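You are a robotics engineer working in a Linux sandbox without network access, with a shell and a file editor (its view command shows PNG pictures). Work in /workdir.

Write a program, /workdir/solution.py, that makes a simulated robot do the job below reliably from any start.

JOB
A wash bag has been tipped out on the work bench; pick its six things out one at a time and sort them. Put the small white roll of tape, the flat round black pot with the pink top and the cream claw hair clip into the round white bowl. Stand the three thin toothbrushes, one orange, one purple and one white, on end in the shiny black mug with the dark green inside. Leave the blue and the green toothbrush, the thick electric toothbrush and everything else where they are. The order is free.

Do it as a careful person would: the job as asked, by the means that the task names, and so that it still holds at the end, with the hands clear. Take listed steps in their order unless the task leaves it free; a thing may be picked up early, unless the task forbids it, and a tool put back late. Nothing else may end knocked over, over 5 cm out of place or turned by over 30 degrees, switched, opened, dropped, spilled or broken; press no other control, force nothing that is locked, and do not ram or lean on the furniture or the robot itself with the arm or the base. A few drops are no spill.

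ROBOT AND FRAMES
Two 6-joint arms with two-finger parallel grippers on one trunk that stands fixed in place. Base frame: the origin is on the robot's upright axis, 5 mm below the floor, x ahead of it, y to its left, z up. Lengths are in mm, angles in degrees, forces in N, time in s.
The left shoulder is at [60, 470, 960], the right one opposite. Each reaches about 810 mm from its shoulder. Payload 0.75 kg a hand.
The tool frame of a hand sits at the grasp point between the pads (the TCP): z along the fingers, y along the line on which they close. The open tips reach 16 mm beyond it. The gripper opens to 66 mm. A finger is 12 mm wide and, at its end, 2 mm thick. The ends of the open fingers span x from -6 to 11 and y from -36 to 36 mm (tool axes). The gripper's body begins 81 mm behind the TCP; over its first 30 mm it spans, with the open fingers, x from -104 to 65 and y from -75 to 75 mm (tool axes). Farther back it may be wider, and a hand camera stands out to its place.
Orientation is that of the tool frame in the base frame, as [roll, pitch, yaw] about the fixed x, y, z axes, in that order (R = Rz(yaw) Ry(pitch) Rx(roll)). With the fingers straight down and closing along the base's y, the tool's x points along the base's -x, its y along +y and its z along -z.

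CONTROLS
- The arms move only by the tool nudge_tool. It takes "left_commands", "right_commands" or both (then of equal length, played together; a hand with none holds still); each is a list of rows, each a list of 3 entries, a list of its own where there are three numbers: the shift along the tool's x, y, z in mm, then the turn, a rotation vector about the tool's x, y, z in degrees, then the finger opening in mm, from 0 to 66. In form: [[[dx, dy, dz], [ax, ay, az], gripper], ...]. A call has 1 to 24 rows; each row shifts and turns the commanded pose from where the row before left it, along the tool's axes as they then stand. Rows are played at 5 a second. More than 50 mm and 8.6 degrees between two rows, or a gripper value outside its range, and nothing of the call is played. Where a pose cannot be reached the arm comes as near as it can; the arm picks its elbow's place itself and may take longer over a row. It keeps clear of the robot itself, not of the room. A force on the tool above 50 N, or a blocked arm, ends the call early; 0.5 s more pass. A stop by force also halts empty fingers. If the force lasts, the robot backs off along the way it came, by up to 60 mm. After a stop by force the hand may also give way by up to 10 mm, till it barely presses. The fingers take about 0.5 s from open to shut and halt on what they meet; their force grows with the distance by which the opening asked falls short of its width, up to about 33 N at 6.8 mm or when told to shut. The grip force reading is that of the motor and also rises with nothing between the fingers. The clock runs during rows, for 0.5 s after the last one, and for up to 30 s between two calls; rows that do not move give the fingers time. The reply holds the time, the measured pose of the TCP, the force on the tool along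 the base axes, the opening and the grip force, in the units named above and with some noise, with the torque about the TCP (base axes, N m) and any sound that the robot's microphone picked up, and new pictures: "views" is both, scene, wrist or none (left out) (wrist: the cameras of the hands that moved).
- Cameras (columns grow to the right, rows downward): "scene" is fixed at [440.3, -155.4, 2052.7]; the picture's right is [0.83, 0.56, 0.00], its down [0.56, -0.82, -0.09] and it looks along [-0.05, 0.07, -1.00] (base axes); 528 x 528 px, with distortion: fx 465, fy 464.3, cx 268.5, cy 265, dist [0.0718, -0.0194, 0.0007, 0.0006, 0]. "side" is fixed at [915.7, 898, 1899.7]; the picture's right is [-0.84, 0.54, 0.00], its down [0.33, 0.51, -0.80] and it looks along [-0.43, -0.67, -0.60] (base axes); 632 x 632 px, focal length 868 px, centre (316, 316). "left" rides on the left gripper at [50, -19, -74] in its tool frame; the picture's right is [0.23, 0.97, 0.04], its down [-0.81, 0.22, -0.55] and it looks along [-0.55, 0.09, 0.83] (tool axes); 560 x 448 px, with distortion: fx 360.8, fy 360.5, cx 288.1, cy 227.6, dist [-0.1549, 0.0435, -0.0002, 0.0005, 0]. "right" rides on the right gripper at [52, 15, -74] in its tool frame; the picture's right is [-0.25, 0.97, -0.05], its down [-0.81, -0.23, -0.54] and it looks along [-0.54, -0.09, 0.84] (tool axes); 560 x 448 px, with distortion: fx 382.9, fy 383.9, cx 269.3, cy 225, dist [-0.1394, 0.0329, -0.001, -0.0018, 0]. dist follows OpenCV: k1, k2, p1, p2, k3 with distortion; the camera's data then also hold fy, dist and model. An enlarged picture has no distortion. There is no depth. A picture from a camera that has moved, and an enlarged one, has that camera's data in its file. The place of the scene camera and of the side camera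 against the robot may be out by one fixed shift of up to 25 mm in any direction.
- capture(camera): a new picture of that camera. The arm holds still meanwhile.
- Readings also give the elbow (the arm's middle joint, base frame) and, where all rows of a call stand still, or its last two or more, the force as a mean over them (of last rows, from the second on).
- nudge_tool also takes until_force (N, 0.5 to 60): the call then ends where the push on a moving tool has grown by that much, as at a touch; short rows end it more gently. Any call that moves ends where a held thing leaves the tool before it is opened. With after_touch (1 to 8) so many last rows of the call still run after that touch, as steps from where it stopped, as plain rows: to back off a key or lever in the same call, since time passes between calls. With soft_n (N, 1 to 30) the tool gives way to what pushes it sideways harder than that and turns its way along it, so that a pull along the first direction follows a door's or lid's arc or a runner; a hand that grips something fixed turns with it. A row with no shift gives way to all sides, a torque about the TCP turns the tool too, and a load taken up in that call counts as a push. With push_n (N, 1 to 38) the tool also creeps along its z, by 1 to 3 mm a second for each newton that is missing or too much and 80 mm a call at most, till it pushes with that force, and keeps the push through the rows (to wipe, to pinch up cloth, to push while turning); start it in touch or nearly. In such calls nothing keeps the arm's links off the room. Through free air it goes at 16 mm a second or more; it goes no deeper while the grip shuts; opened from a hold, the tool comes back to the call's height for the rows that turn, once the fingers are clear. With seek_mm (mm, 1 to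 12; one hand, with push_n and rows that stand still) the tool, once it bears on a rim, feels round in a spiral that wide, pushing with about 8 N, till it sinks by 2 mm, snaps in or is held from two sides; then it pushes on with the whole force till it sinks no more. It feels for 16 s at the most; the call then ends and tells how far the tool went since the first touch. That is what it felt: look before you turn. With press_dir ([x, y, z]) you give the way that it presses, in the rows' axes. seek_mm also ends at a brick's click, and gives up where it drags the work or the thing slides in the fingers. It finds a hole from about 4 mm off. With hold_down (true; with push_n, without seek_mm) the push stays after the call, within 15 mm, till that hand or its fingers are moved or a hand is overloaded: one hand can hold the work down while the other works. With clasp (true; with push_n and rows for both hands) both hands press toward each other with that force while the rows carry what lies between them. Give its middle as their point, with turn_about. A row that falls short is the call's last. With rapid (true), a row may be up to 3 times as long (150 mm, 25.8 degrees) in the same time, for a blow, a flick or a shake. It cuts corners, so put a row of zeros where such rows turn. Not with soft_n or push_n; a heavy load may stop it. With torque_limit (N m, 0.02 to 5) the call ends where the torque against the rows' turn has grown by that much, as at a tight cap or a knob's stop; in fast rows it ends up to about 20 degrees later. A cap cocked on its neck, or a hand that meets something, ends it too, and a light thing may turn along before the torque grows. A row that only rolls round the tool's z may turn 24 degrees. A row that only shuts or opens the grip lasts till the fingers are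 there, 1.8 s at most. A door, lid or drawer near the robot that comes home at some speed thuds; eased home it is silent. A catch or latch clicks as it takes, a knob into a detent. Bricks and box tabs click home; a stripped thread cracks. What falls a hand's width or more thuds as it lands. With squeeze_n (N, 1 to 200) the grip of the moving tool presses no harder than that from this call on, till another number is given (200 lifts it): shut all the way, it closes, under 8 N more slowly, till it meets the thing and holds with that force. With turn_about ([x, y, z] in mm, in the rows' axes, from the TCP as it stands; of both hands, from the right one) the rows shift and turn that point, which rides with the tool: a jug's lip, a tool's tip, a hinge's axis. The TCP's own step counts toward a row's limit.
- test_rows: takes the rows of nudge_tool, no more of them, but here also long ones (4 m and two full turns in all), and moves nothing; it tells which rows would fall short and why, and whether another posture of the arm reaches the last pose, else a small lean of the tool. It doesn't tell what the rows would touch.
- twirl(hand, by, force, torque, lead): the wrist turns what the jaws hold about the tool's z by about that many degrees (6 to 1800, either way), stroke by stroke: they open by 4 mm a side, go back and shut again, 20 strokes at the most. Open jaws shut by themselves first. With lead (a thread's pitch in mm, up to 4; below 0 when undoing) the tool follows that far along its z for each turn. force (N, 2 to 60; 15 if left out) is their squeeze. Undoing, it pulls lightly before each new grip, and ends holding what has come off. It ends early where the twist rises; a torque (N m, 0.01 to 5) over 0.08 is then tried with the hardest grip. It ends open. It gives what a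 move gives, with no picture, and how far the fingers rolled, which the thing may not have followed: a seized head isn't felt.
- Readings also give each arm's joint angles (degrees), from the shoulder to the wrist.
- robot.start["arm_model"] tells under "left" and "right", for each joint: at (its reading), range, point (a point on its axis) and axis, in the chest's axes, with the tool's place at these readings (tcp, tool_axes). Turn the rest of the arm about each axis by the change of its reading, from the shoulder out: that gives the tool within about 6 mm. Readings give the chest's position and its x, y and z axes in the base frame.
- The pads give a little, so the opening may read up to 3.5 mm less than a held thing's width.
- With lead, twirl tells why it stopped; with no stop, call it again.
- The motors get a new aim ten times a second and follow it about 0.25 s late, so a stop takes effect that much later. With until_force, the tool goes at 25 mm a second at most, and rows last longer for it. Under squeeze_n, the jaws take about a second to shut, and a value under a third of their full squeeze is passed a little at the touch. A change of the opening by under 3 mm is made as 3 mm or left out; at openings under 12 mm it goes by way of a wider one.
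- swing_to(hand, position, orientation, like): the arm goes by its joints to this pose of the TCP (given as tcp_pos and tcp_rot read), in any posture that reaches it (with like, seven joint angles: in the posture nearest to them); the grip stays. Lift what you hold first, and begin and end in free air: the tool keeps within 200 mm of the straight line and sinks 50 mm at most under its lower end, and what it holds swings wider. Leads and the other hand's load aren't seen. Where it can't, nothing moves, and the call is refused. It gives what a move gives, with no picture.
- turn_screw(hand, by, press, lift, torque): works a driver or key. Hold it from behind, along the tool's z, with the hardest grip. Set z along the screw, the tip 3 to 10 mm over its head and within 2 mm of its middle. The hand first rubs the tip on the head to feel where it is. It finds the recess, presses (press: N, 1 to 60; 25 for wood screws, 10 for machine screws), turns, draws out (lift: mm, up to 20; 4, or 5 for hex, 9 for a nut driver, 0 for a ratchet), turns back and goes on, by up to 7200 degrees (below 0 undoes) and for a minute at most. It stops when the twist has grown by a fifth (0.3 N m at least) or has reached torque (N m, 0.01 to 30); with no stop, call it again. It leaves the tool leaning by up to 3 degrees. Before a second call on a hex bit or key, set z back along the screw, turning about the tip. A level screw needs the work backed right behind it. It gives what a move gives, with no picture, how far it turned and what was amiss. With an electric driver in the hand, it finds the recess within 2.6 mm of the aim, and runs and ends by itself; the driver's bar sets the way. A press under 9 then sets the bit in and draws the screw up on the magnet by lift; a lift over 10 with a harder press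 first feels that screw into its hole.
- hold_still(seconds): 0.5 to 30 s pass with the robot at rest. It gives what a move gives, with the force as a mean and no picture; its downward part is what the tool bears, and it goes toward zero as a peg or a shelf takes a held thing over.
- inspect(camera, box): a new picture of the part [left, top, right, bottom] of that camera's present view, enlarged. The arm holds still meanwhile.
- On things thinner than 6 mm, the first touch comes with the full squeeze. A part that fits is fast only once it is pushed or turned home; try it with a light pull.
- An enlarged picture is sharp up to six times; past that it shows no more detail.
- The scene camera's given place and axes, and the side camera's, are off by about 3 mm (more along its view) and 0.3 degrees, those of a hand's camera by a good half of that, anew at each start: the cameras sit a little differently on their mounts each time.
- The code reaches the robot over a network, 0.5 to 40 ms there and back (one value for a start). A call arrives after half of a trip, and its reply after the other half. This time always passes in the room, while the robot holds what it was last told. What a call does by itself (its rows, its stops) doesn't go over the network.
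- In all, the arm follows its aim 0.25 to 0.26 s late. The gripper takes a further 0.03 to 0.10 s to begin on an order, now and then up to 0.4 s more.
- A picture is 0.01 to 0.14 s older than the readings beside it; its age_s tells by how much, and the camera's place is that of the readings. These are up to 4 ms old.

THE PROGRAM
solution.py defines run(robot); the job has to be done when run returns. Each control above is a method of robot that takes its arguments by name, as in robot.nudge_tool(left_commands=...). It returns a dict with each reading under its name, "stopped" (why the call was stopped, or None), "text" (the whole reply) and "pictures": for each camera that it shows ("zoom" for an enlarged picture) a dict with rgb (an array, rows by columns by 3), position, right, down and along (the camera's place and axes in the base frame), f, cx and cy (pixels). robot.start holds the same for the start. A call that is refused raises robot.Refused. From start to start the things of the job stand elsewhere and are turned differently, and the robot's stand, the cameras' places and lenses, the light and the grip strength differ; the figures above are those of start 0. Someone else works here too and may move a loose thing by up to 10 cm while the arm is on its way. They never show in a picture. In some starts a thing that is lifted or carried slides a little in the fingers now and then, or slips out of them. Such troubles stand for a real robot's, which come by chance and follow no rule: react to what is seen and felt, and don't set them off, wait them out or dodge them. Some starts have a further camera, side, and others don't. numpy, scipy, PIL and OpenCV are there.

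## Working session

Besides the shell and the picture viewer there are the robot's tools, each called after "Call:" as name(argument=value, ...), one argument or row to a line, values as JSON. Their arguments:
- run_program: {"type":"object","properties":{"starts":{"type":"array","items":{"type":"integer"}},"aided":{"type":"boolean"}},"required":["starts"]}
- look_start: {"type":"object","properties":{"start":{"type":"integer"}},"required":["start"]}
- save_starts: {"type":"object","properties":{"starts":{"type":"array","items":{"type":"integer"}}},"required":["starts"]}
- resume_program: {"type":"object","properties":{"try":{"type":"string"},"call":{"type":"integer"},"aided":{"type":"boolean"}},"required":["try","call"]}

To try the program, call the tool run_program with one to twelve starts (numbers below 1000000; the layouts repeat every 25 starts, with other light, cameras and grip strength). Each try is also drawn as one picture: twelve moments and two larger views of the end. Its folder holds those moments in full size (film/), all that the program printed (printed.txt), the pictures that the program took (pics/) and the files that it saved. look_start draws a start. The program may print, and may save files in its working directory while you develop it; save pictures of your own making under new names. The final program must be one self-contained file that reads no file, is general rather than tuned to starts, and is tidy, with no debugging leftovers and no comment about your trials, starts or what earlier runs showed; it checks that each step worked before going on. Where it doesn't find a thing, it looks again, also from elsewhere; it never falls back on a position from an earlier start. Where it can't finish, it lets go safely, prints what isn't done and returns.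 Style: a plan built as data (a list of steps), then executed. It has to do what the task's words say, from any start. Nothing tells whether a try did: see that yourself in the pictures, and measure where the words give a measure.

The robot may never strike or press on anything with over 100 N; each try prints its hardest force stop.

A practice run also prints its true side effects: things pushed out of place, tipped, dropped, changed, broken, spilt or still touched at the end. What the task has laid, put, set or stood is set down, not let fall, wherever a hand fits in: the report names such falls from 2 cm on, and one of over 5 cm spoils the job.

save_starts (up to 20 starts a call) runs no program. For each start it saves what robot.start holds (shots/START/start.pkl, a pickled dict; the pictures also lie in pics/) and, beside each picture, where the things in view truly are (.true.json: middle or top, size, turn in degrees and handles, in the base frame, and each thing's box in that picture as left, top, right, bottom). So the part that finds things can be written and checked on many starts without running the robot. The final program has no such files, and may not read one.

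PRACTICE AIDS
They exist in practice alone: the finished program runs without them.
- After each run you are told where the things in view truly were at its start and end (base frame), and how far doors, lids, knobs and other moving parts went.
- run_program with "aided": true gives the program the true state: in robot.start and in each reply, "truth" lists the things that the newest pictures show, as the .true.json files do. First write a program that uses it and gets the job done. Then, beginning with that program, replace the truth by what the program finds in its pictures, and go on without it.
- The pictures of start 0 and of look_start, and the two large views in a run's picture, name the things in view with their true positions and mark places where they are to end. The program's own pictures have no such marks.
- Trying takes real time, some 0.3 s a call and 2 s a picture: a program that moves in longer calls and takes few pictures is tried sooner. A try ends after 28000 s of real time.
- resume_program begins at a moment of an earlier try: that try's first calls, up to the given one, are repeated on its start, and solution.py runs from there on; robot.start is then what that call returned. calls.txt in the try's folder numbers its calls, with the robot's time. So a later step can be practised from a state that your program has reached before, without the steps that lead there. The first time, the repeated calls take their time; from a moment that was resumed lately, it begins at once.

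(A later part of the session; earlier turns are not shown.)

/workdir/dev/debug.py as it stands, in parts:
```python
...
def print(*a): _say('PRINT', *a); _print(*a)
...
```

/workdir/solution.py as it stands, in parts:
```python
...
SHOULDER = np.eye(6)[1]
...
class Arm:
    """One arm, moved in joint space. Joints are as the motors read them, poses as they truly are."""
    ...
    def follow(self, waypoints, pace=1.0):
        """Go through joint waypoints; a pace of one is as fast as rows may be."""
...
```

```bash
cd /workdir && cat dev/p6_plan.py
```

```text
# ----------------------------------------------------------------- obstacles

GAPS = np.array([0, 2, 4, 6, 10, 16, 24, 34])


def gripper_points(opening):
    """Points on the gripper, and the gap that each should keep."""
    z = np.array([16, 8, 0, -10, -22, -36, -55])
    x0, x1, y0, y1 = (np.interp(-z, -FINGER_SECTIONS[:, 0], column) for column in FINGER_SECTIONS.T[1:])
    finger = np.vstack([np.c_[x, y1, z] for x in (x0, x1)] + [np.c_[x, y0, z][2::2] for x in (x0, x1)])
    boxes = [np.transpose(combinations(*(np.linspace(low, high, (high - low) // 26 + 2) for low, high in box)))
             for box in HAND_BOXES]
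    points = np.vstack([*both_fingers(finger, min(opening, WIDE_OPEN)), *boxes])
    return points, np.interp(-points[:, 2], (-16, 76), (6, 28))


def clutter_cells(view, things):
    """The cells that show neither wood nor any of the things."""
    clutter = view.seen & shrunk(view.bench, 8) & ~view.wood & ~grown(covered(view, things), 8)
    return grown(shrunk(grown(clutter, 1), 5), 2)


def clutter_heights(view, clutter):
    """How tall the things that aren't part of the job may be, on a 2 mm grid.

    Each is taken to be a column no taller than its outline allows; yellow ones are flat.
    """
    count, labels = cv2.connectedComponents(clutter.astype(np.uint8))
    yellow = grown(shrunk(view.colours['yellow'] > 0.5, 2), 18)
    girth = cv2.distanceTransform((clutter & ~yellow).astype(np.uint8), cv2.DIST_L2, 3)
    limit = np.minimum(6 * np.array(maximum(girth, labels, range(count))), 175)[labels]
    limit = np.where(yellow, 45, limit)[::2, ::2]
    heights, upright = np.zeros(limit.shape, np.float32), clutter[::2, ::2].copy()
    for height in range(5, 180, 10):
        heights[upright] = height + 5
        upright[upright] = view.sample(clutter.astype(np.float32), view.points[::2, ::2][upright] + height * Z) > 0.5
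        upright &= limit > height
    return heights


class Terrain:
    """The heights of all that stands on the bench, on a 2 mm grid, widened by each of the GAPS."""

    def __init__(self, view, clutter, things):
        self.corner, self.level = view.corner, view.level
        self.heights = np.zeros_like(clutter)
        for thing in things:
            cloud = thing.cloud()
            np.maximum.at(self.heights, self.index(cloud), cloud[:, 2] - view.level)
        self.heights = np.maximum(cv2.morphologyEx(self.heights, cv2.MORPH_CLOSE, np.ones((3, 3))), clutter)
        discs = [round_kernel(gap // 2) for gap in GAPS.tolist()]
        solid = np.where(self.heights > 0, self.heights, -6)
        self.widened = np.stack([cv2.dilate(solid, disc) for disc in discs], axis=-1) + GAPS.astype(np.float32)
        self.roomy = shrunk(view.bench & view.seen, 40)[::2, ::2] & (self.widened[..., -2] < GAPS[-2])

    def index(self, points):
        cells = np.round((points[..., :2] - self.corner) / 2).astype(int).clip(0, np.subtract(self.heights.shape, 1))
        return cells[..., 0], cells[..., 1]

    def crowding(self, frames, points, wanted):
        """For each pose of some points: zero if all keep their gaps, one at a touch, more the deeper they hit."""
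        result = np.zeros(len(frames))
        for first in range(0, len(frames), 2000):
            placed = apply(frames[first:first + 2000], points)
            over = (placed[..., 2:] - self.level).astype(np.float32) - self.widened[self.index(placed)]
            clear = np.sum(over > 0, axis=-1)
            each = np.where(clear, ramp(GAPS[clear - 1], wanted, 0), 1.1 + 0.6 * ramp(over[..., 0], 0, -30))
            result[first:first + 2000] = each.max(axis=-1) + 0.2 * each.mean(axis=-1)
        return result


def route(arm, terrain, goal, load=np.empty((0, 3))):
    """Waypoints to the goal joints: up by the shoulder, across as low as is safe, and down again."""
    points = np.vstack([gripper_points(max(arm.grip, arm.opening))[0], load])
    rise, fall = combinations(*[(0, 2, 4, 6, 9, 12, 16, 20, 25, 30, 37, 45)] * 2)
    up, down = arm.aim - np.outer(rise, SHOULDER), goal - np.outer(fall, SHOULDER)
    tools = pose(-12 * Z) @ arm.tool_at(np.linspace(up, down, 30))
    crowding = terrain.crowding(tools.reshape(-1, 4, 4), points, GAPS[-1]).reshape(30, -1).max(axis=0)
    too_far_back = np.minimum(up[:, 1], down[:, 1]) < JOINT_LOW[1]
    best = np.argmin((rise + fall) / 2 + tools[..., 2, 3].max(axis=0) / 8 + 300 * crowding + 1000 * too_far_back)
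    return [up[best], down[best], goal]


# ------------------------------------------------------------ choosing a move

RELAY_COST = 3.0
AWKWARD, HOPELESS = 10.0, 32.0
HEAP = 38  # two flat things on the bowl's floor; nothing is let go from higher up


@dataclass
class Grasps:
    """Ways to take a thing, each with its cost, the thing's width there and the opening to come with."""
    approaches: np.ndarray  # tool poses in the thing's frame before the fingers close
    frames: np.ndarray  # the same once they have closed
    costs: np.ndarray
    widths: np.ndarray
    openings: np.ndarray


@dataclass
class Move:
    """One arm takes a thing by a grasp and sets it down: in its container, or on the bench on the way there."""
    cost: float
    arm: Arm
    thing: Thing
    approach: np.ndarray
    grasp: np.ndarray
    width: float
    opening: float
    goal: np.ndarray
    container: Thing = None


def grasps_for(thing):
    holds = np.array([astuple(hold) for hold in thing.shape.holds])
    if thing.shape.yaws:
        hold, yaw, pitch, roll = combinations(range(len(holds)), (0, 180), range(-54, 55, 9), (-10, 0, 10))
    else:
        hold, yaw, pitch, roll = combinations(range(len(holds)), range(0, 360, 15), range(-45, 46, 15), [0])
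    x, tip, widths, play, costs, pad, skew = (holds[hold] * thing.scale ** np.array([1, 1, 1, 0, 0, 1, 0])).T
    openings = np.minimum(widths + 2 * play, WIDE_OPEN)
    frames = turn(Z, yaw) @ turn(X, roll) @ turn(Y, 180 + pitch) @ pose(-PAD)
    lowest = apply(frames, FINGERTIP_OUTLINE)[..., 2].min(axis=1) - np.abs(frames[:, 2, 1]) * openings / 2
    slant = np.square(pitch / 50) ** 2 if thing.name in BRUSHES else np.square(pitch / 40)
    costs = costs + slant + np.square(roll / 12) + ramp(pitch, 0, -90)
    pinches = pose(np.outer(x, X) + np.outer(np.maximum(tip - lowest, pad), Z))
    return Grasps(pinches @ turn(Z, skew) @ frames, pinches @ frames, costs, widths, openings)


def bowl_goals(thing, bowl, terrain):
    """Poses on the bowl's floor or on what lies there; low ones by the wall leave room for more."""
    room = max(0.56 * bowl.radius - thing.radius, 8)
    spots = np.vstack([np.zeros(3), circle(room, count=8), circle(room + 9, count=8)])
    tips = np.concatenate([turn(X, (0, -18, 18)), turn(Y, (-18, 18))])
    spot, yaw, tip = combinations(range(len(spots)), range(0, 360, 30), range(len(tips)))
    frames = pose(bowl.place + spots[spot]) @ turn(Z, yaw) @ tips[tip]
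    points = apply(frames, thing.at(pose()).cloud(8))
    ground = np.maximum(terrain.heights[terrain.index(points)], FLOOR)
    rise = np.max(terrain.level + ground - points[..., 2], axis=1) + 1
    costs = (rise - FLOOR) / 10 + 0.6 * (spot == 0) + 0.5 * (tip > 0)
    return pose(np.outer(np.minimum(rise, HEAP), Z)) @ frames, costs


def mug_goals(brush, mug, terrain):
    """Poses with the foot just above the mug's floor and the handle close to the rim that it is to lean on."""
    heading, back, aside, spin = combinations(range(0, 360, 20), (-6, 6, 16), (-18, -9, 0, 9, 18), (-40, 0, 40))
    frames = pose(4 * Z) @ standing(brush, mug, heading, back, aside, gap=10, spin=spin)
    crowding = terrain.crowding(frames, brush.at(pose()).cloud(15), 8)
    return frames, 2 * crowding ** 2 + np.square(spin / 60) + np.square(np.hypot(back, aside) / 26)


def bench_goals(thing, terrain):
    """Poses on bare wood, well away from the bench's edge and from other things."""
    x, y, yaw = combinations(range(300, 601, 35), range(-500, 301, 40), range(0, 360, 30))
    frames = pose(np.c_[x, y, np.full(len(x), terrain.level + 1)]) @ turn(Z, yaw)
    return frames[terrain.roomy[terrain.index(apply(frames, thing.at(pose()).cloud(15)[::3]))].all(axis=1)]


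def efforts(arm, terrain, frames, grasps, opening, bound=HOPELESS):
    """The cost of holding a thing at each pose (rows) by each grasp (columns); infinite past the bound."""
    result = np.full((len(frames), len(grasps)), np.inf)
    points, gaps = gripper_points(opening)
    on_finger = points[:, 2] >= FINGER_SECTIONS[-1, 0]
    for rows in np.array_split(np.arange(len(frames)), len(frames) // 40 + 1):
        tools = frames[rows, None] @ grasps
        joints = arm.joints_for(tools)
        slack = np.minimum(joints - JOINT_LOW, JOINT_HIGH - joints).min(axis=-1)
        costs = 1.5 * ramp(slack, 12, 0) ** 2 + np.square(joints[..., 3] / 90)
        hopeful = (slack > 0) & (costs <= np.broadcast_to(bound, result.shape)[rows])
        fingers, body = (terrain.crowding(tools[hopeful], points[part], gaps[part]) for part in (on_finger, ~on_finger))
        costs[hopeful] += 8 * np.maximum(fingers, body) ** 3 + 16 * body ** 8
        result[rows] = np.where(hopeful, costs, np.inf)
    return result


def pick_costs(arm, terrain, thing, grasps, failures):
    """The cost of each grasp where the thing lies, with the fingers open and shut; more if it has failed."""
    tools = thing.frame @ grasps.approaches
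    costs = grasps.costs + np.square(tools[:, 2, 1] / 0.3)
    for both in set(zip(grasps.widths, grasps.openings)):
        alike = (grasps.widths == both[0]) & (grasps.openings == both[1])
        costs[alike] += np.maximum(*(efforts(arm, terrain, pose()[None], tools[alike], one)[0] for one in both))
    for failure in failures:
        costs += 3 * ramp(np.linalg.norm(difference(tools, failure) / np.repeat((30, 0.7), 3), axis=1), 1, 0)
    return costs


def choose_move(thing, container, arms, terrain, failures):
    """The cheapest next move: straight into the container, or to a place from which that is easy."""
    def cheapest(arm, ends, frames, into):
        totals = picks[arm] + ends
        end, k = np.unravel_index(totals.argmin(), totals.shape)
        return Move(totals.min(), arm, thing, grasps.approaches[k], grasps.frames[k], grasps.widths[k],
                    grasps.openings[k], frames[end], into)

    grasps = grasps_for(thing)
    opening = grasps.openings.max()
    goals, goal_costs = (mug_goals if container.name == 'mug' else bowl_goals)(thing, container, terrain)
    bound = 4 + goal_costs.min() - goal_costs[:, None] - grasps.costs / 2
    picks, finishes, moves = {}, {}, []
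    for arm in arms:
        ends = goal_costs[:, None] + efforts(arm, terrain, goals, grasps.frames, opening, bound)
        picks[arm], finishes[arm] = pick_costs(arm, terrain, thing, grasps, failures), grasps.costs + ends.min(axis=0)
        moves.append(cheapest(arm, ends, goals, container))
    spots = bench_goals(thing, terrain)
    least = RELAY_COST + np.min(list(picks.values())) + np.min(list(finishes.values()))
    if len(spots) and least < min(move.cost for move in moves):
        visits = {arm: efforts(arm, terrain, spots, grasps.frames, opening, 1.0) for arm in arms}
        onward = np.min([visits[arm] + finishes[arm] for arm in arms], axis=(0, 2))
        onward += RELAY_COST + np.linalg.norm(spots[:, :3, 3] - thing.place, axis=1) / 400
        moves += [cheapest(arm, visits[arm] + onward[:, None], spots, None) for arm in arms]
    best = min(moves, key=lambda move: move.cost)
    if best.cost > HOPELESS:
        print(f'there is no safe way to bring the {thing.name} to the {container.name}')
        return None
    return best


def choose_rest(move, terrain):
    """A begun move changed to put its thing down again: on free wood nearby, or else where it came from."""
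    spots = np.concatenate([[move.thing.frame], bench_goals(move.thing, terrain)])
    costs = efforts(move.arm, terrain, spots, move.grasp[None], move.opening)[:, 0]
    costs[0] += RELAY_COST
    best = np.argmin(costs + np.linalg.norm(spots[:, :3, 3] - move.arm.tool[:3, 3], axis=1) / 400)
    return replace(move, goal=spots[best], container=None)
```

```bash
cd /workdir && cat dev/p7_job.py
```

```text
# ------------------------------------------------------------------ the plan

@dataclass(frozen=True)
class Step:
    thing: str
    container: str
    after: str = None  # a thing that may lie on this one


PLAN = [
    Step('tape', 'bowl'),
    Step('pot', 'bowl'),
    Step('clip', 'bowl'),
    Step('orange toothbrush', 'mug', after='tape'),
    Step('purple toothbrush', 'mug', after='tape'),
    Step('white toothbrush', 'mug', after='tape'),
]
PASSES = 4
MOVES_PER_STEP = 5
HOVER = 50
LETTING_GO = 12  # how much wider than a thing the fingers open, at least, to let it go
SQUEEZES = {'clip': 6}  # a harder grip would force its jaws open


class Bench:
    """What is where, as the newest view of the scene camera shows it."""

    def __init__(self, view):
        self.view = view
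        self.loose = {}  # things that stand on the bench, by name
        self.stored = {}  # things that were seen to arrive in their containers
        self.last = {}  # every thing as it was last seen or let go
        self.recognised = set()  # things that have been seen too clearly to be among the strangers
        self.strangers = np.zeros(view.seen.shape, bool)  # cells of things that aren't part of the job
        self.update(view, None)
        self.strangers = grown(clutter_cells(view, self.things()), 6)

    def things(self, without=None):
        return [thing for name, thing in {**self.loose, **self.stored}.items() if name != without]

    def terrain(self, without=None):
        return Terrain(self.view, self.clutter, self.things(without))

    def update(self, view, handled):
        """Take in a new view; only the thing that was handled since the last one can have got into a container."""
        old_view, before = self.view, dict(self.last)
        self.view, self.loose = view, {}
        self.strangers &= ~view.wood
        for name in SHAPES:
            if name not in self.stored:
                self.look_for(name, view, lenient=name in CONTAINERS)
        off_bench = {handled, *self.stored} - self.loose.keys()
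        for step in PLAN:
            if step.thing in off_bench and step.container in before and step.container in self.loose:
                self.look_into(self.loose[step.container], before[step.thing], before[step.container], old_view)
        for name in sorted(SHAPES, key=lambda name: name in self.stored):
            if name not in self.loose:
                self.look_for(name, view, lenient=name not in self.stored)
        self.even_out_brushes()
        self.rest_tape()
        self.last.update({**self.loose, **self.stored})
        self.clutter = clutter_heights(view, clutter_cells(view, self.things()))

    def look_for(self, name, view, lenient=False):
        """Note a thing as loose if a view shows it on the bench."""
        taken = grown(covered(view, self.things(without=name)), 1) | (self.strangers & (name in self.recognised))
        if name == 'mug' and name in self.last:
            taken |= np.max([view.colours[colour] for colour in ('orange', 'purple', 'white')], axis=0) > 0.5
        if name == 'tape':
            taken &= view.colours['hollow'] < 0.5
        likeness, thing = Finder(view, taken).find(name, self.last.get(name), lenient)
        if thing and self.has_room_for(thing):
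            self.loose[name] = self.last[name] = thing
            self.stored.pop(name, None)
            if likeness > GOOD_LIKENESS and name not in self.recognised:
                self.recognised.add(name)
                self.strangers &= ~grown(covered(self.view, [thing]), 16)

    def has_room_for(self, thing):
        """A thing can't lie where the mug stands, or where the scene camera sees bare wood."""
        mug, cloud = self.last.get('mug'), thing.cloud(8)
        if mug and thing.name != 'mug' and np.linalg.norm((cloud - mug.place)[:, :2], axis=1).min() < 0.75 * mug.radius:
            return False
        return self.view.bare(cloud) < 0.5

    def even_out_brushes(self):
        """The brushes are equally long; one that looks short has a hidden or faint foot."""
        brushes = [self.loose[name] for name in BRUSHES if name in self.loose]
        for brush in brushes:
            whole = replace(brush, scale=max(brush.scale, np.median([other.scale for other in brushes])))
            self.loose[brush.name] = whole.at(brush.frame @ pose((brush.radius - whole.radius) * X))

    def rest_tape(self):
        """Raise and tilt the tape onto the brushes under it."""
        view, tape = self.view, self.loose.get('tape')
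        if tape and not tape.shape.yaws:
            brushes = [self.loose[name] for name in BRUSHES if name in self.loose]
            rise = resting(tape, view.level, brushes).place[2] - view.level
            place = view.point(view.cells(tape.place + tape.height * Z), tape.height + rise)
            self.loose['tape'] = resting(tape.at(pose(place)), view.level, brushes)

    def look_into(self, container, thing, old_container, old_view):
        """A thing that has left the bench is stored once something new shows in its container."""
        arrived = thing.name not in self.stored
        if arrived and new_area((old_view, self.view), (old_container, container)) < 600:
            return
        if container.name == 'mug':
            lying = [other for other in self.loose.values() if other is not container]
            thing = Finder(self.view, covered(self.view, lying) | self.strangers).in_mug(thing, container)
        elif arrived:
            others = [other for name, other in self.stored.items() if name not in BRUSHES]
            inside = np.linalg.norm((thing.place - container.place)[:2]) < 0.7 * container.radius
            thing = resting(thing if inside else thing.at(container.frame), self.view.level + FLOOR, others)
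        else:
            thing = thing.nudged(*(container.place - old_container.place)[:2])
        self.stored[thing.name] = thing

    def keep_off(self, thing):
        """Treat the surroundings of a thing that has been moved as taken, till the next view."""
        row, column = (thing.place[:2] - self.view.corner) / 2
        near = 2 * np.hypot(*(np.indices(self.clutter.shape).T - (row, column)).T) < thing.radius + 100
        self.clutter[near] = np.maximum(self.clutter[near], 1.7 * thing.height)


class Job:
    def __init__(self, robot):
        self.robot = robot
        self.scene = Picture.of(robot.start['pictures']['scene'])
        self.arms = [Arm(robot, side) for side in SHOULDERS]
        self.bench = None
        self.carrying = None  # the move whose thing is in the fingers
        self.failures = []  # tool poses of the grasps that led to trouble
        self.doubts = []  # places where a close look did not show what was expected

    def is_done(self, step):
        return self.bench is not None and step.thing in self.bench.stored

    # Looking

    def pixels_for(self, length):
        """About how many of the scene camera's pixels a length on the bench spans."""
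        return length * self.scene.data['f'] / (self.scene.eye[2] - np.mean(LEVEL_RANGE))

    def zoom(self, corner, size):
        corner = np.clip(corner, 0, np.array(self.scene.data['rgb'].shape[1::-1]) - 1 - size)
        box = np.r_[corner, corner + size].astype(int).tolist()
        return Picture.of(self.robot.inspect(camera='scene', box=box)['pictures']['zoom'])

    def scene_tiles(self):
        """Enlarged pictures of the scene camera that cover the work area."""
        pixels = self.scene.project(np.transpose(combinations(range(260, 780, 20), range(-640, 520, 20), LEVEL_RANGE)))
        pixels = pixels[((pixels > 0) & (pixels < self.scene.data['rgb'].shape[1::-1])).all(axis=1)]
        size = self.pixels_for(400)
        edges = [np.linspace(low, high - size, int((high - low) / (size - 6)) + 1)
                 for low, high in zip(pixels.min(axis=0), pixels.max(axis=0))]
        return [self.zoom(corner, size) for corner in np.transpose(combinations(*edges))
                if ((pixels > corner) & (pixels < corner + size)).all(axis=1).sum() > 10]

    def get_bearings(self):
        """Find the bench's level and how far off each arm's readings and camera are."""
        for arm in self.arms:
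            arm.follow([arm.parked])
        tiles = self.scene_tiles()
        view = BenchView(tiles, np.mean(LEVEL_RANGE))
        for arm in self.arms:
            looks = []
            for joints in arm.lookouts:
                arm.follow([joints])
                looks.append((arm.snapshot(), arm.joints))
            arm.follow([arm.parked])
            arm.mount = pose(mount_error([snapshot for snapshot, _ in looks], arm.opening)) @ looks[0][0].frame
            for tilt in np.radians([(0, 0), (0, 0), (3.5, 0), (-3.5, 0), (0, 3.5), (0, -3.5)]):
                for look in list(looks):
                    if self.locate_roughly(arm, view, *look, tilt):
                        looks = [other for other in looks if other is not look]
                        depth = (view.eye[2] - view.level) * calibrate(self.arms, view.eye, free_scale=True)
                        view = BenchView(tiles, view.eye[2] - depth)
        if not any(arm.sightings for arm in self.arms):
            raise Trouble('neither hand could find its place over the bench')
        self.arms = [arm for arm in self.arms if arm.sightings]
        self.bench = Bench(view)

    def locate_roughly(self, arm, view, snapshot, joints, tilt):
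        """Match a snapshot whose pose is hardly known yet; tells whether that worked."""
        picture = arm.posed(snapshot, joints)
        ray = (picture.eye - view.eye) / (picture.eye - view.eye)[2]
        rises = (-14, 0, 14) if any(other.sightings for other in self.arms) else range(-98, 99, 14)
        yaws = np.radians((-2, 0, 2) if arm.sightings else range(-6, 7, 2))
        guesses = [displaced(picture.frame, np.r_[rise * ray, tilt, yaw]) for rise in rises for yaw in yaws]
        return arm.sight(GrainMatcher(view, picture).search(guesses, 60), joints)

    def survey(self, handled):
        self.bench.update(BenchView(self.scene_tiles(), self.bench.view.level, self.bench.view.bench), handled)

    def close_look(self, arm):
        """A picture of the hand's camera, which also improves what is known of the arm's errors."""
        snapshot = arm.snapshot()
        picture = arm.posed(snapshot, arm.joints)
        if arm.sight(GrainMatcher(self.bench.view, picture).search([picture.frame], 8), arm.joints, leeway=10):
            calibrate([arm], self.scene.eye, free_scale=False)
        return arm.posed(snapshot, arm.joints)

    def look_around(self, name):
        """Look with the hands' cameras for a thing that the scene camera doesn't show."""
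        bench = self.bench
        for arm in self.arms:
            arm.grip = WIDE_OPEN
            for joints in arm.lookouts:
                if name not in bench.loose:
                    arm.follow([joints])
                    bench.look_for(name, BenchView([self.close_look(arm)], bench.view.level, bench.view.bench))
            self.clear_hands()

    def doubt(self, thing):
        """It is trouble if a thing seems to be gone, unless it seemed so before and was found there again."""
        if not any(np.linalg.norm(thing.place - place) < 8 for place in self.doubts):
            self.doubts.append(thing.place)
            self.bench.keep_off(thing)
            raise Trouble(f'the {thing.name} is no longer where it was')

    def confirmed(self, thing, picture, least):
        """The thing as a close picture shows it, or None if that doesn't tell; in doubt if its outline is missing."""
        edges = Edges(picture)
        snapped = edges.snapped(thing, 4.5)
        support, visible = edges.support(snapped)
        if (least - support) * visible > 0.05:
            self.doubt(thing)
        return snapped if visible > 0.2 and support > 0.6 else None

    def confirmed_under(self, arm, container):
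        """The same for a container that a hand is over: from overhead, or else by the hand's camera."""
        size = self.pixels_for(300)
        overhead = self.zoom(self.scene.project(container.place + container.height * Z) - size / 2, size)
        close = self.close_look(arm)
        return self.confirmed(container, arm.masked_out(overhead), 0.8) or self.confirmed(container, close, 0.53)

    def check_containers(self):
        """A container is in doubt, and may stand in the arm's way, if bare wood shows where its mouth was."""
        overview = Picture.of(self.robot.capture(camera='scene')['pictures']['scene'])
        view = BenchView([overview], self.bench.view.level, self.bench.view.bench)
        for container in filter(None, map(self.bench.loose.get, CONTAINERS)):
            if view.bare(container.place + circle(container.radius - 6, container.height)) > 0.1:
                self.doubt(container)

    # Acting

    def pick(self, move):
        """Take a move's thing and lift it."""
        arm = move.arm
        arm.grip = move.opening
        hover = shifted(arm.joints_for(move.thing.frame @ move.approach), HOVER * Z)
        arm.follow(route(arm, self.bench.terrain(), hover))
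        self.check_containers()
        thing = self.confirmed(move.thing, self.close_look(arm), 0.53) or move.thing
        tool = thing.frame @ move.approach
        over_top = thing.place[2] + thing.height + 8 - (tool @ pose(PAD))[2, 3]
        arm.creep(tool, over_top, tolerance=min((move.opening - move.width) / 8, 1.5), rounds=4)
        arm.creep(tool, above=4)
        arm.creep(tool, tolerance=1.2, rounds=3)
        if np.linalg.norm(arm.miss(tool)) > 7:
            raise Trouble(f'the fingers did not get down beside the {thing.name}')
        self.carrying = move
        arm.set_grip(0, squeeze_n=SQUEEZES.get(thing.name, 200))
        if not EMPTY_GRIP < arm.opening < move.opening - 2:
            self.let_go()
            raise Trouble(f'the fingers did not close on the {thing.name}')
        self.carrying = replace(move, thing=thing, grasp=move.grasp @ pose(-arm.miss(tool) @ tool[:3, :3] * (1, 0, 1)))
        arm.lift(HOVER * Z)

    def put(self, move):
        """Carry a move's thing over its goal, set it down there and let go."""
        arm, thing, container, tool = move.arm, move.thing, move.container, move.goal @ move.grasp
        held, width = thing.at(np.linalg.inv(move.grasp)), arm.opening
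        on_end = container is not None and thing.name in BRUSHES
        point = held.frame[:3] @ (-held.radius, 0, 4.5, 1) if on_end else PAD
        above = container.height + (40 if on_end else 20) if container else HOVER
        hover = shifted(arm.joints_for(tool), above * Z, point)
        arm.follow(route(arm, self.bench.terrain(without=thing.name), hover, held.cloud(15)[::3]), pace=0.8)
        if arm.opening < (width - 2 if on_end else EMPTY_GRIP):
            raise Trouble(f'the {thing.name} has slipped in the fingers')
        hidden = container and not self.confirmed_under(arm, container)
        arm.creep(tool, above - 18, tolerance=3, rounds=2, point=point)
        attempt(lambda: arm.lower(tool, np.arange(10, above - 30, 40 if on_end else 20)[::-1], point))
        if container:
            depth = container.place[2] + container.height - apply(arm.tool, held.cloud(8))[:, 2].min()
            if np.linalg.norm(arm.miss(tool, point)) > (38 if depth > 8 else 15):
                raise Trouble(f'the {thing.name} did not get down into the {container.name}')
        if hidden:
            self.confirmed_under(arm, container)
        self.bench.last[thing.name] = thing.at(arm.tool @ held.frame)
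        self.let_go()

    def let_go(self):
        """Open the fingers till they press on nothing; draw them back along themselves, then up."""
        arm = self.carrying.arm
        arm.relax()
        arm.set_grip(max(self.carrying.opening, arm.opening + LETTING_GO))
        while arm.grip_force > 1.5 and arm.grip < WIDE_OPEN:
            arm.set_grip(arm.grip + LETTING_GO)
        self.carrying = None
        arm.lift(5 * Z - 40 * arm.tool[:3, 2], 35 * Z)

    def make(self, move):
        self.pick(move)
        self.put(self.carrying)

    def clear_hands(self):
        """Set down whatever is still held, and take the arms out of the way."""
        move = self.carrying
        if move:
            move.arm.set_grip(0)
            if move.arm.opening > EMPTY_GRIP:
                self.put(choose_rest(move, self.bench.terrain(without=move.thing.name)))
            self.carrying = None
        for arm in self.arms:
            if not np.allclose(arm.aim, arm.parked):
                arm.follow(route(arm, self.bench.terrain(), arm.parked))

    def give_up(self):
        """Lower whatever is still held onto what lies under it, and let go there."""
        move = self.carrying
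        if move:
            held = move.thing.at(move.arm.tool @ np.linalg.inv(move.grasp))
            gap = held.cloud(8)[:, 2].min() - self.bench.view.level
            attempt(lambda: move.arm.lower(pose(-gap * Z) @ move.arm.tool, np.arange(10, gap, 20)[::-1], PAD))
            attempt(self.let_go)

    def next_move(self, step):
        """The move that brings a step's thing into its container or nearer to it, if there is one."""
        for name in (step.thing, step.container):
            if name not in self.bench.loose:
                attempt(lambda: self.look_around(name))
            if name not in self.bench.loose:
                print(f'the {name} is not in sight')
                return None
        return choose_move(self.bench.loose[step.thing], self.bench.loose[step.container], self.arms,
                           self.bench.terrain(without=step.thing), self.failures)

    def carry_out(self, step, choosy):
        """Work on a step till a fresh view shows it done, or no move is left.

        When choosy, an awkward move is put off: clearing the other things may make room for a better one.
        """
        for _ in range(MOVES_PER_STEP):
            if self.is_done(step) or (choosy and step.after in self.bench.loose):
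                return
            move = self.next_move(step)
            if choosy and move and move.cost > AWKWARD:
                return
            if move and not attempt(lambda: self.make(move)):
                self.failures.append(move.thing.frame @ move.approach)
            insist(self.clear_hands)
            self.survey(handled=move and step.thing)
            if not move:
                return


def attempt(action):
    """Do something and tell whether it went without trouble."""
    try:
        action()
    except Trouble as trouble:
        print(trouble)
        return False
    return True


def insist(action):
    """Do something without which the job can't go on; the trouble of the last try is passed on."""
    if not any(attempt(action) for _ in range(3)):
        action()


def run(robot):
    job = Job(robot)
    try:
        insist(job.get_bearings)
        for number in range(PASSES):
            for step in PLAN:
                job.carry_out(step, choosy=number == 0)
    except (Trouble, robot.Refused) as trouble:
        print(f'giving up: {trouble}')
        job.give_up()
    for step in PLAN:
        if not job.is_done(step):
            print(f'not done: the {step.thing} is not in the {step.container}')
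```

```bash
cd /workdir && ls runs | tail -15; cat dev/t65.py; cat dev/probe.py; cat dev/raw.py; ls runs/039_start709 runs/039_start709/film; cat runs/039_start709/printed.txt; cat runs/039_start724/printed.txt
```

```text
038_start12
038_start31
038_start618
038_start621
039_start700
039_start703
039_start706
039_start709
039_start712
039_start715
039_start721
039_start724
040_start721
041_start721
042_start721
exec(open('/workdir/dev/raw.py').read())
run='039_start721'; G=rawsurveys(run); lv=897
V=lambda g,b=None: BenchView([rawpic(f) for f in g],lv,b)
B=Bench(V(G[0]))
for g,h in zip(G[1:7],['tape','pot','clip',BRUSHES[0],BRUSHES[1],BRUSHES[1]]): B.update(V(g,B.view.bench),h)
for t in B.things(): print(t.name,t.name in B.stored,t.place.round(),'top',t.cloud()[t.cloud()[:,2].argmax()].round())
class R: start=pickle.load(open('/workdir/shots/21/start.pkl','rb'))
arm=Arm(R,'right'); arm.aim=arm.parked; arm.grip=arm.opening=25
T=B.terrain(); w=route(arm,T,np.array([35.,41.4,51,26,68,118])); print(np.array(w))
pts=gripper_points(25)[0]; obs=np.vstack([t.cloud() for t in B.things() if t.name in('mug',)+BRUSHES[:2]])
from scipy.spatial import cKDTree
K=cKDTree(obs)
for q in np.vstack([np.linspace(w[0],w[1],15),np.linspace(w[1],w[2],3)]):
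    P=apply(arm.tool_at(q),pts); L=link_frames(SHOULDERS['right'],q)
    print(arm.tool_at(q)[:3,3].round(),'gap %.0f'%K.query(P)[0].min(),'forearm %.0f'%K.query(np.linspace(L[1][:3,3],L[2][:3,3],20))[0].min())
def run(robot):
    r = robot.hold_still(seconds=0.5)
    c = robot.capture(camera='scene')
    print([t['centre'] for t in c['truth'] if t['name'] == 'tooth mug'], r['right_tcp_pos'], r['right_tcp_rot'], r['right_elbow'])
# helpers for runs without log.pkl: pictures from pics/
exec(open('/workdir/dev/common.py').read())
def rawpic(f):
    d=json.load(open(f[:-4]+'.json')); d['rgb']=cv2.imread(f)[...,::-1].copy(); return Picture.of(d)
def rawsurveys(run):
    fs=sorted(glob.glob(f'/workdir/runs/{run}/pics/*_zoom.png')); out=[]; last=-5
    for f in fs:
        n=int(f.split('/')[-1].split('_')[0])
        if n!=last+1: out.append([])
        out[-1].append(f); last=n
    return [g for g in out if len(g)>2]
runs/039_start709:
calls.txt
film
film.png
pics
printed.txt
solution.py

runs/039_start709/film:
00_0s.png
01_31s.png
02_62s.png
03_84s.png
04_109s.png
05_141s.png
06_161s.png
07_203s.png
08_251s.png
09_308s.png
10_376s.png
11_458s.png
stopped in row 6 (left hand): the held thing left the tool; the commanded pose is now the measured one
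the clip is not in sight
the clip is not in sight
the clip is not in sight
the clip is not in sight
not done: the clip is not in the bowl
the bowl is no longer where it was
the pot is no longer where it was
the mug is no longer where it was
```

View /workdir/runs/039_start709/film.png

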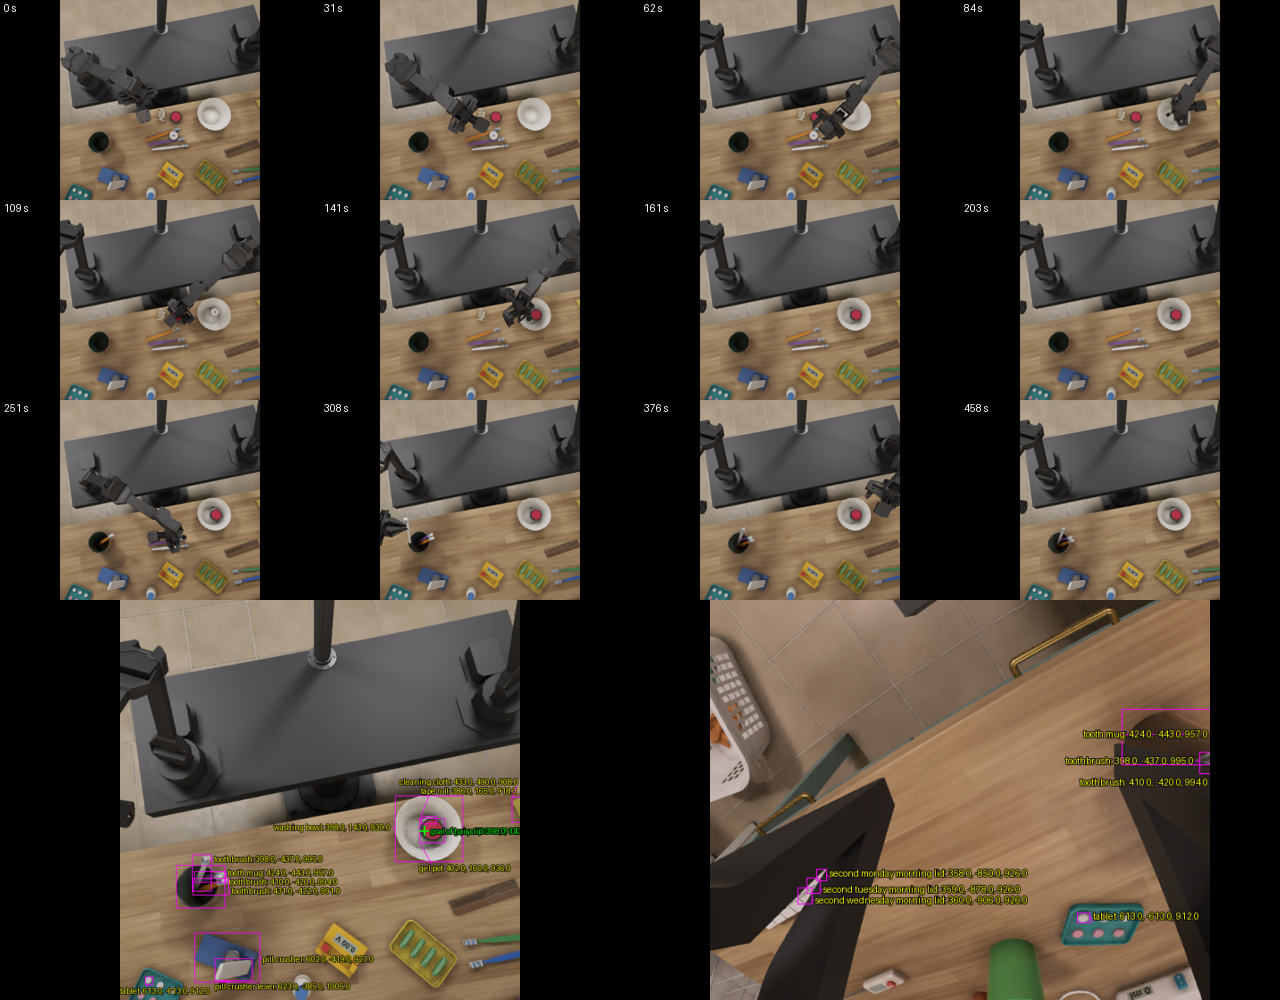

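```bash
cd /workdir && sed -n 1,200p runs/039_start709/calls.txt | cut -c1-160 | awk 'NR>95 && NR<175'; ls runs/039_start709/pics | grep -v json | tr '\n' ' ' | cut -c1-2500
```

```text
96 146.0 s nudge_tool
97 146.8 s nudge_tool
98 147.5 s nudge_tool
99 150.4 s nudge_tool
100 152.2 s nudge_tool
101 154.8 s nudge_tool
102 155.7 s nudge_tool
103 161.1 s nudge_tool
104 162.7 s nudge_tool
105 162.7 s inspect
106 162.7 s inspect
107 162.7 s inspect
108 162.7 s inspect
109 162.8 s inspect
110 162.8 s inspect
111 167.7 s nudge_tool
112 168.4 s nudge_tool
113 170.7 s nudge_tool
114 171.4 s nudge_tool
115 176.5 s nudge_tool
116 177.2 s nudge_tool
117 179.2 s nudge_tool
118 180.0 s nudge_tool
119 183.9 s nudge_tool
120 187.0 s nudge_tool
121 187.7 s nudge_tool
122 190.2 s nudge_tool
123 191.0 s nudge_tool
124 195.9 s nudge_tool
125 196.7 s nudge_tool
126 198.7 s nudge_tool
127 199.4 s nudge_tool
128 203.3 s nudge_tool
129 203.3 s inspect
130 203.4 s inspect
131 203.4 s inspect
132 203.4 s inspect
133 203.4 s inspect
134 203.4 s inspect
135 213.2 s nudge_tool
136 213.2 s capture
137 214.2 s nudge_tool
138 215.8 s nudge_tool
139 216.5 s nudge_tool
140 217.2 s nudge_tool
141 217.9 s nudge_tool
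142 218.7 s nudge_tool
143 220.0 s nudge_tool
144 221.7 s nudge_tool
145 226.6 s nudge_tool
146 226.6 s inspect
147 227.3 s nudge_tool
148 228.8 s nudge_tool
149 230.0 s nudge_tool
150 231.1 s nudge_tool
151 232.2 s nudge_tool
152 232.9 s nudge_tool
153 233.7 s nudge_tool
154 234.8 s nudge_tool
155 236.9 s nudge_tool
156 240.6 s nudge_tool
157 240.6 s inspect
158 240.6 s inspect
159 240.6 s inspect
160 240.7 s inspect
161 240.7 s inspect
162 240.7 s inspect
163 251.1 s nudge_tool
164 251.1 s capture
165 252.1 s nudge_tool
166 253.8 s nudge_tool
167 254.5 s nudge_tool
168 255.3 s nudge_tool
169 256.0 s nudge_tool
170 257.1 s nudge_tool
171 259.1 s nudge_tool
172 264.5 s nudge_tool
173 265.4 s nudge_tool
174 265.5 s inspect
000_left.png 000_right.png 000_scene.png 000_side.png 003_zoom.png 004_zoom.png 005_zoom.png 006_zoom.png 007_zoom.png 008_zoom.png 011_left.png 013_left.png 016_left.png 018_left.png 023_right.png 025_right.png 028_right.png 030_right.png 036_scene.png 037_left.png 050_zoom.png 051_left.png 063_zoom.png 064_zoom.png 065_zoom.png 066_zoom.png 067_zoom.png 068_zoom.png 072_scene.png 073_left.png 088_zoom.png 089_left.png 101_zoom.png 102_zoom.png 103_zoom.png 104_zoom.png 105_zoom.png 106_zoom.png 110_scene.png 111_left.png 124_zoom.png 125_zoom.png 126_zoom.png 127_zoom.png 128_zoom.png 129_zoom.png 131_left.png 134_left.png 136_left.png 138_left.png 142_right.png 145_right.png 147_right.png 149_right.png 152_zoom.png 153_zoom.png 154_zoom.png 155_zoom.png 156_zoom.png 157_zoom.png 159_scene.png 160_right.png 170_zoom.png 171_right.png 182_zoom.png 183_zoom.png 184_zoom.png 185_zoom.png 186_zoom.png 187_zoom.png 189_scene.png 190_right.png 200_zoom.png 201_right.png 212_zoom.png 213_zoom.png 214_zoom.png 215_zoom.png 216_zoom.png 217_zoom.png 219_scene.png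 220_right.png 231_zoom.png 232_right.png 242_zoom.png 243_zoom.png 244_zoom.png 245_zoom.png 246_zoom.png 247_zoom.png 250_left.png 252_left.png 254_left.png 256_left.png 260_right.png 262_right.png 264_right.png 266_right.png 268_zoom.png 269_zoom.png 270_zoom.png 271_zoom.png 272_zoom.png 273_zoom.png 276_left.png 278_left.png 280_left.png 282_left.png 285_right.png 288_right.png 290_right.png 292_right.png 294_zoom.png 295_zoom.png 296_zoom.png 297_zoom.png 298_zoom.png 299_zoom.png 302_left.png 304_left.png 306_left.png 308_left.png 311_right.png 314_right.png 316_right.png 318_right.png 320_zoom.png 321_zoom.png 322_zoom.png 323_zoom.png 324_zoom.png 325_zoom.png 
```

```bash
cd /workdir && cat > dev/probe2.py <<'EOF'


def run(robot):
    arm = Arm(robot, 'right')
    arm.aim, arm.grip = arm.parked, 25
    hover = np.array([35., 41.4, 51, 26, 68, 118])
    high = hover - 16 * SHOULDER
    for q in list(np.linspace(arm.parked, high, 11)[1:]) + list(np.linspace(high, hover, 5)[1:]):
        arm.follow([q])
        c = robot.capture(camera='scene')
        print(arm.reading[:3, 3].round(), [(t['name'][:9], np.round(t['centre']).tolist(), t.get('turn')) for t in c['truth'] if t['name'] in ('tooth mug',)],
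              [np.round(t['centre']).tolist() for t in c['truth'] if t['name'] == 'toothbrush' and t['centre'][2] > 950])
EOF
cat dev/p[0-9]_*.py dev/probe2.py > solution.py; sed -n 190,200p runs/039_start721/calls.txt
```

```text
190 290.2 s inspect
191 290.3 s inspect
192 290.3 s inspect
193 290.3 s inspect
194 290.4 s inspect
195 303.5 s nudge_tool
196 303.6 s capture
197 304.6 s nudge_tool
198 306.1 s nudge_tool
199 306.9 s nudge_tool
200 307.6 s nudge_tool
```

Call:
resume_program(
  try="039_start721",
  call=194,
  aided=true,
)

```text
start 721: the program ran to its end; ended at 303 s after 28 calls; force stops 0; side effects: none; picture: runs/043_start721/film.png
truly, at the start (base frame, mm): tape roll middle [465.0, -34.0, 912.0], turned 92.0 degrees; washing bowl middle [383.0, 155.0, 927.0], turned -82.0 degrees; gel pot middle [333.0, -34.0, 904.0], turned 19.0 degrees; hair clip middle [366.0, -210.0, 915.0], turned 146.0 degrees; toothbrush middle [513.0, -64.0, 902.0], turned 88.0 degrees; tooth mug middle [521.0, -298.0, 946.0], turned 80.0 degrees; toothbrush middle [479.0, -52.0, 902.0], turned 88.0 degrees; toothbrush middle [443.0, -66.0, 902.0], turned 94.0 degrees; fifth hair clip jaw middle [377.0, -199.0, 915.0], turned to -0.0 degrees (shut 0.0, open 45.0); cleaning cloth middle [403.0, 538.0, 897.0], its own corners [[502.0, 474.0, 897.0], [469.0, 632.0, 897.0], [310.0, 602.0, 897.0], [343.0, 443.0, 898.0]], 100% lying open; folded glasses middle [443.0, 723.0, 915.0], turned -98.0 degrees; comb middle [575.0, 339.0, 896.0], turned -116.0 degrees; water jug middle [653.0, 559.0, 957.0], turned 85.0 degrees; scarf ring middle [596.0, 671.0, 902.0], turned 92.0 degrees; saline bottle cap middle [690.0, -240.0, 1003.0], turned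 -56.0 degrees; battery drawer middle [473.0, 572.0, 757.0], slid to 0.0 (shut 0.0, open 340.0)
truly, at the end (base frame, mm): tape roll middle [360.0, 153.0, 907.0], turned -62.0 degrees; washing bowl middle [381.0, 155.0, 927.0], turned -82.0 degrees; gel pot middle [354.0, 153.0, 925.0], turned -115.0 degrees; hair clip middle [406.0, 161.0, 924.0], turned 94.0 degrees; toothbrush middle [513.0, -64.0, 902.0], turned 88.0 degrees; tooth mug middle [520.0, -297.0, 946.0], turned 81.0 degrees; toothbrush middle [503.0, -285.0, 979.0], turned 125.0 degrees; toothbrush middle [515.0, -277.0, 979.0], turned 126.0 degrees; battery tester slider middle [632.0, -48.0, 924.0], slid to -0.0 (shut 0.0, open 14.0); battery tester middle [642.0, -9.0, 909.0], turned -132.0 degrees; rechargeable battery middle [600.0, 114.0, 905.0], turned -63.0 degrees; rechargeable battery middle [627.0, 128.0, 905.0], turned -63.0 degrees; battery tray middle [640.0, 135.0, 902.0], turned -63.0 degrees; rechargeable battery middle [654.0, 142.0, 905.0], turned -63.0 degrees; fifth hair clip jaw middle [403.0, 158.0, 909.0], turned to -0.0 degrees (shut 0.0, open 45.0); dental drawer middle [487.0, 80.0, 757.0], slid to 0.0 (shut 0.0, open 340.0)
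truly, parts that move: fifth hair clip jaw turns from 0 (shut) to 45 (open) degrees: -0 at the start, -0 to -0 on the way, -0 at the end; battery drawer slides from 0 (shut) to 340 (open) mm: 0 at the start, 0 to 0 on the way, 0 at the end; second monday morning lid turns from 0 (shut) to 115 (open) degrees: -0 at the start, -0 to -0 on the way, -0 at the end; second tuesday morning lid turns from 0 (shut) to 115 (open) degrees: -0 at the start, -0 to -0 on the way, -0 at the end; second wednesday morning lid turns from 0 (shut) to 115 (open) degrees: -0 at the start, -0 to -0 on the way, -0 at the end; second thursday morning lid turns from 0 (shut) to 115 (open) degrees: -0 at the start, -0 to -0 on the way, -0 at the end; pill crusher lever turns from -75 (shut) to 0 (open) degrees: -75 at the start, -75 to -75 on the way, -75 at the end; battery tester slider slides from 0 (shut) to 14 (open) mm: -0 at the start, -0 to -0 on the way, -0 at the end
[ 294. -544. 1161.] [('tooth mug', [520.0, -297.0, 946.0], None)] [[503.0, -285.0, 979.0], [515.0, -277.0, 979.0]]
[ 341. -520. 1164.] [('tooth mug', [520.0, -297.0, 946.0], None)] [[503.0, -285.0, 979.0], [515.0, -277.0, 979.0]]
[ 386. -486. 1165.] [('tooth mug', [520.0, -297.0, 946.0], None)] [[503.0, -285.0, 979.0], [515.0, -277.0, 979.0]]
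[ 424. -445. 1162.] [('tooth mug', [520.0, -297.0, 946.0], None)] [[503.0, -285.0, 979.0], [515.0, -277.0, 979.0]]
[ 457. -397. 1161.] [('tooth mug', [520.0, -297.0, 946.0], None)] [[503.0, -285.0, 979.0], [515.0, -277.0, 979.0]]
[ 482. -340. 1158.] [('tooth mug', [520.0, -297.0, 946.0], None)] [[503.0, -285.0, 979.0], [515.0, -277.0, 979.0]]
[ 500. -275. 1156.] [('tooth mug', [520.0, -297.0, 946.0], None)] [[503.0, -285.0, 979.0], [515.0, -277.0, 979.0]]
[ 508. -210. 1148.] [('tooth mug', [520.0, -297.0, 946.0], None)] [[503.0, -285.0, 979.0], [515.0, -277.0, 979.0]]
[ 507. -141. 1140.] [('tooth mug', [520.0, -297.0, 946.0], None)] [[503.0, -285.0, 979.0], [515.0, -277.0, 979.0]]
[ 496.  -71. 1131.] [('tooth mug', [520.0, -297.0, 946.0], None)] [[503.0, -285.0, 979.0], [515.0, -277.0, 979.0]]
[ 506.  -63. 1093.] [('tooth mug', [520.0, -297.0, 946.0], None)] [[503.0, -285.0, 979.0], [515.0, -277.0, 979.0]]
[ 511.  -58. 1057.] [('tooth mug', [520.0, -297.0, 946.0], None)] [[503.0, -285.0, 979.0], [515.0, -277.0, 979.0]]
[ 516.  -56. 1012.] [('tooth mug', [520.0, -297.0, 946.0], None)] [[503.0, -285.0, 979.0], [515.0, -277.0, 979.0]]
[517. -53. 964.] [('tooth mug', [520.0, -297.0, 946.0], None)] [[503.0, -285.0, 979.0], [515.0, -277.0, 979.0]]
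```

```bash
cd /workdir && cat runs/040_start721/printed.txt runs/041_start721/printed.txt runs/042_start721/printed.txt; tail -2 runs/04[012]_start721/calls.txt; cat > dev/probe2.py <<'EOF'


def run(robot):
    import time
    arm = Arm(robot, 'right')
    arm.aim, arm.grip = arm.parked, 25
    hover = np.array([35., 41.4, 51, 26, 68, 118])
    high = hover - 16 * SHOULDER
    time.sleep(8)
    arm.follow([arm.parked, high, hover])
    c = robot.capture(camera='scene')
    print(arm.reading[:3, 3].round(), [(t['name'][:9], np.round(t['centre']).tolist()) for t in c['truth'] if t['name'] in ('tooth mug',)],
              [np.round(t['centre']).tolist() for t in c['truth'] if t['name'] == 'toothbrush' and t['centre'][2] > 950])
EOF
cat dev/p[0-9]_*.py dev/probe2.py > solution.py
```

```text
[[562.0, -358.0, 946.0]] [250.6, -562.2, 1153.7] [179.3, 1.3, 155.1] [-8.1, -435.8, 1256.1]
[([520.0, -297.0, 946.0], [81.0])] [ 219. -544. 1187.]
[([520.0, -297.0, 946.0], [81.0])] [ 230. -510. 1188.]
[([520.0, -297.0, 946.0], [81.0])] [ 234. -472. 1188.]
[([520.0, -297.0, 946.0], [81.0])] [ 230. -435. 1186.]
[([520.0, -297.0, 946.0], [81.0])] [ 220. -402. 1186.]
[([520.0, -297.0, 946.0], [81.0])] [ 200. -369. 1186.]
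[([520.0, -297.0, 946.0], [81.0])] [ 175. -342. 1186.]
numpy/linalg/_linalg.py:2431: RuntimeWarning: invalid value encountered in det
  r = _umath_linalg.det(a, signature=signature)
Traceback (most recent call last):
  File "solution.py", line 1577, in run
    arm.follow([q - 20 * SHOULDER, q])
    ~~~~~~~~~~^^^^^^^^^^^^^^^^^^^^^^^^
  File "solution.py", line 879, in follow
    rates = 20 * np.linalg.norm(difference(tools[1:], tools[:-1]).reshape(-1, 2, 3), axis=-1)
                                ~~~~~~~~~~^^^^^^^^^^^^^^^^^^^^^^^
  File "solution.py", line 42, in difference
    rotation = Rotation.from_matrix(new[..., :3, :3] @ np.swapaxes(old[..., :3, :3], -1, -2))
  File "scipy/spatial/transform/_rotation.pyx", line 1159, in scipy.spatial.transform._rotation.Rotation.from_matrix
numpy.linalg.LinAlgError: SVD did not converge
[([520.0, -297.0, 946.0], [81.0])] [ 219. -544. 1187.]
[([520.0, -297.0, 946.0], [81.0])] [ 282. -517. 1212.]
[([520.0, -297.0, 946.0], [81.0])] [ 345. -467. 1232.]
[([520.0, -297.0, 946.0], [81.0])] [ 396. -401. 1251.]
[([520.0, -297.0, 946.0], [81.0])] [ 428. -318. 1270.]
[([520.0, -297.0, 946.0], [81.0])] [ 436. -222. 1286.]
[([520.0, -297.0, 946.0], [81.0])] [ 421. -118. 1302.]
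[([520.0, -297.0, 946.0], [81.0])] [ 482.  -76. 1163.]
[([520.0, -297.0, 946.0], [81.0])] [ 505.  -62. 1062.]
[([520.0, -297.0, 946.0], [81.0])] [512. -57. 954.]tail: option used in invalid context -- 2
```

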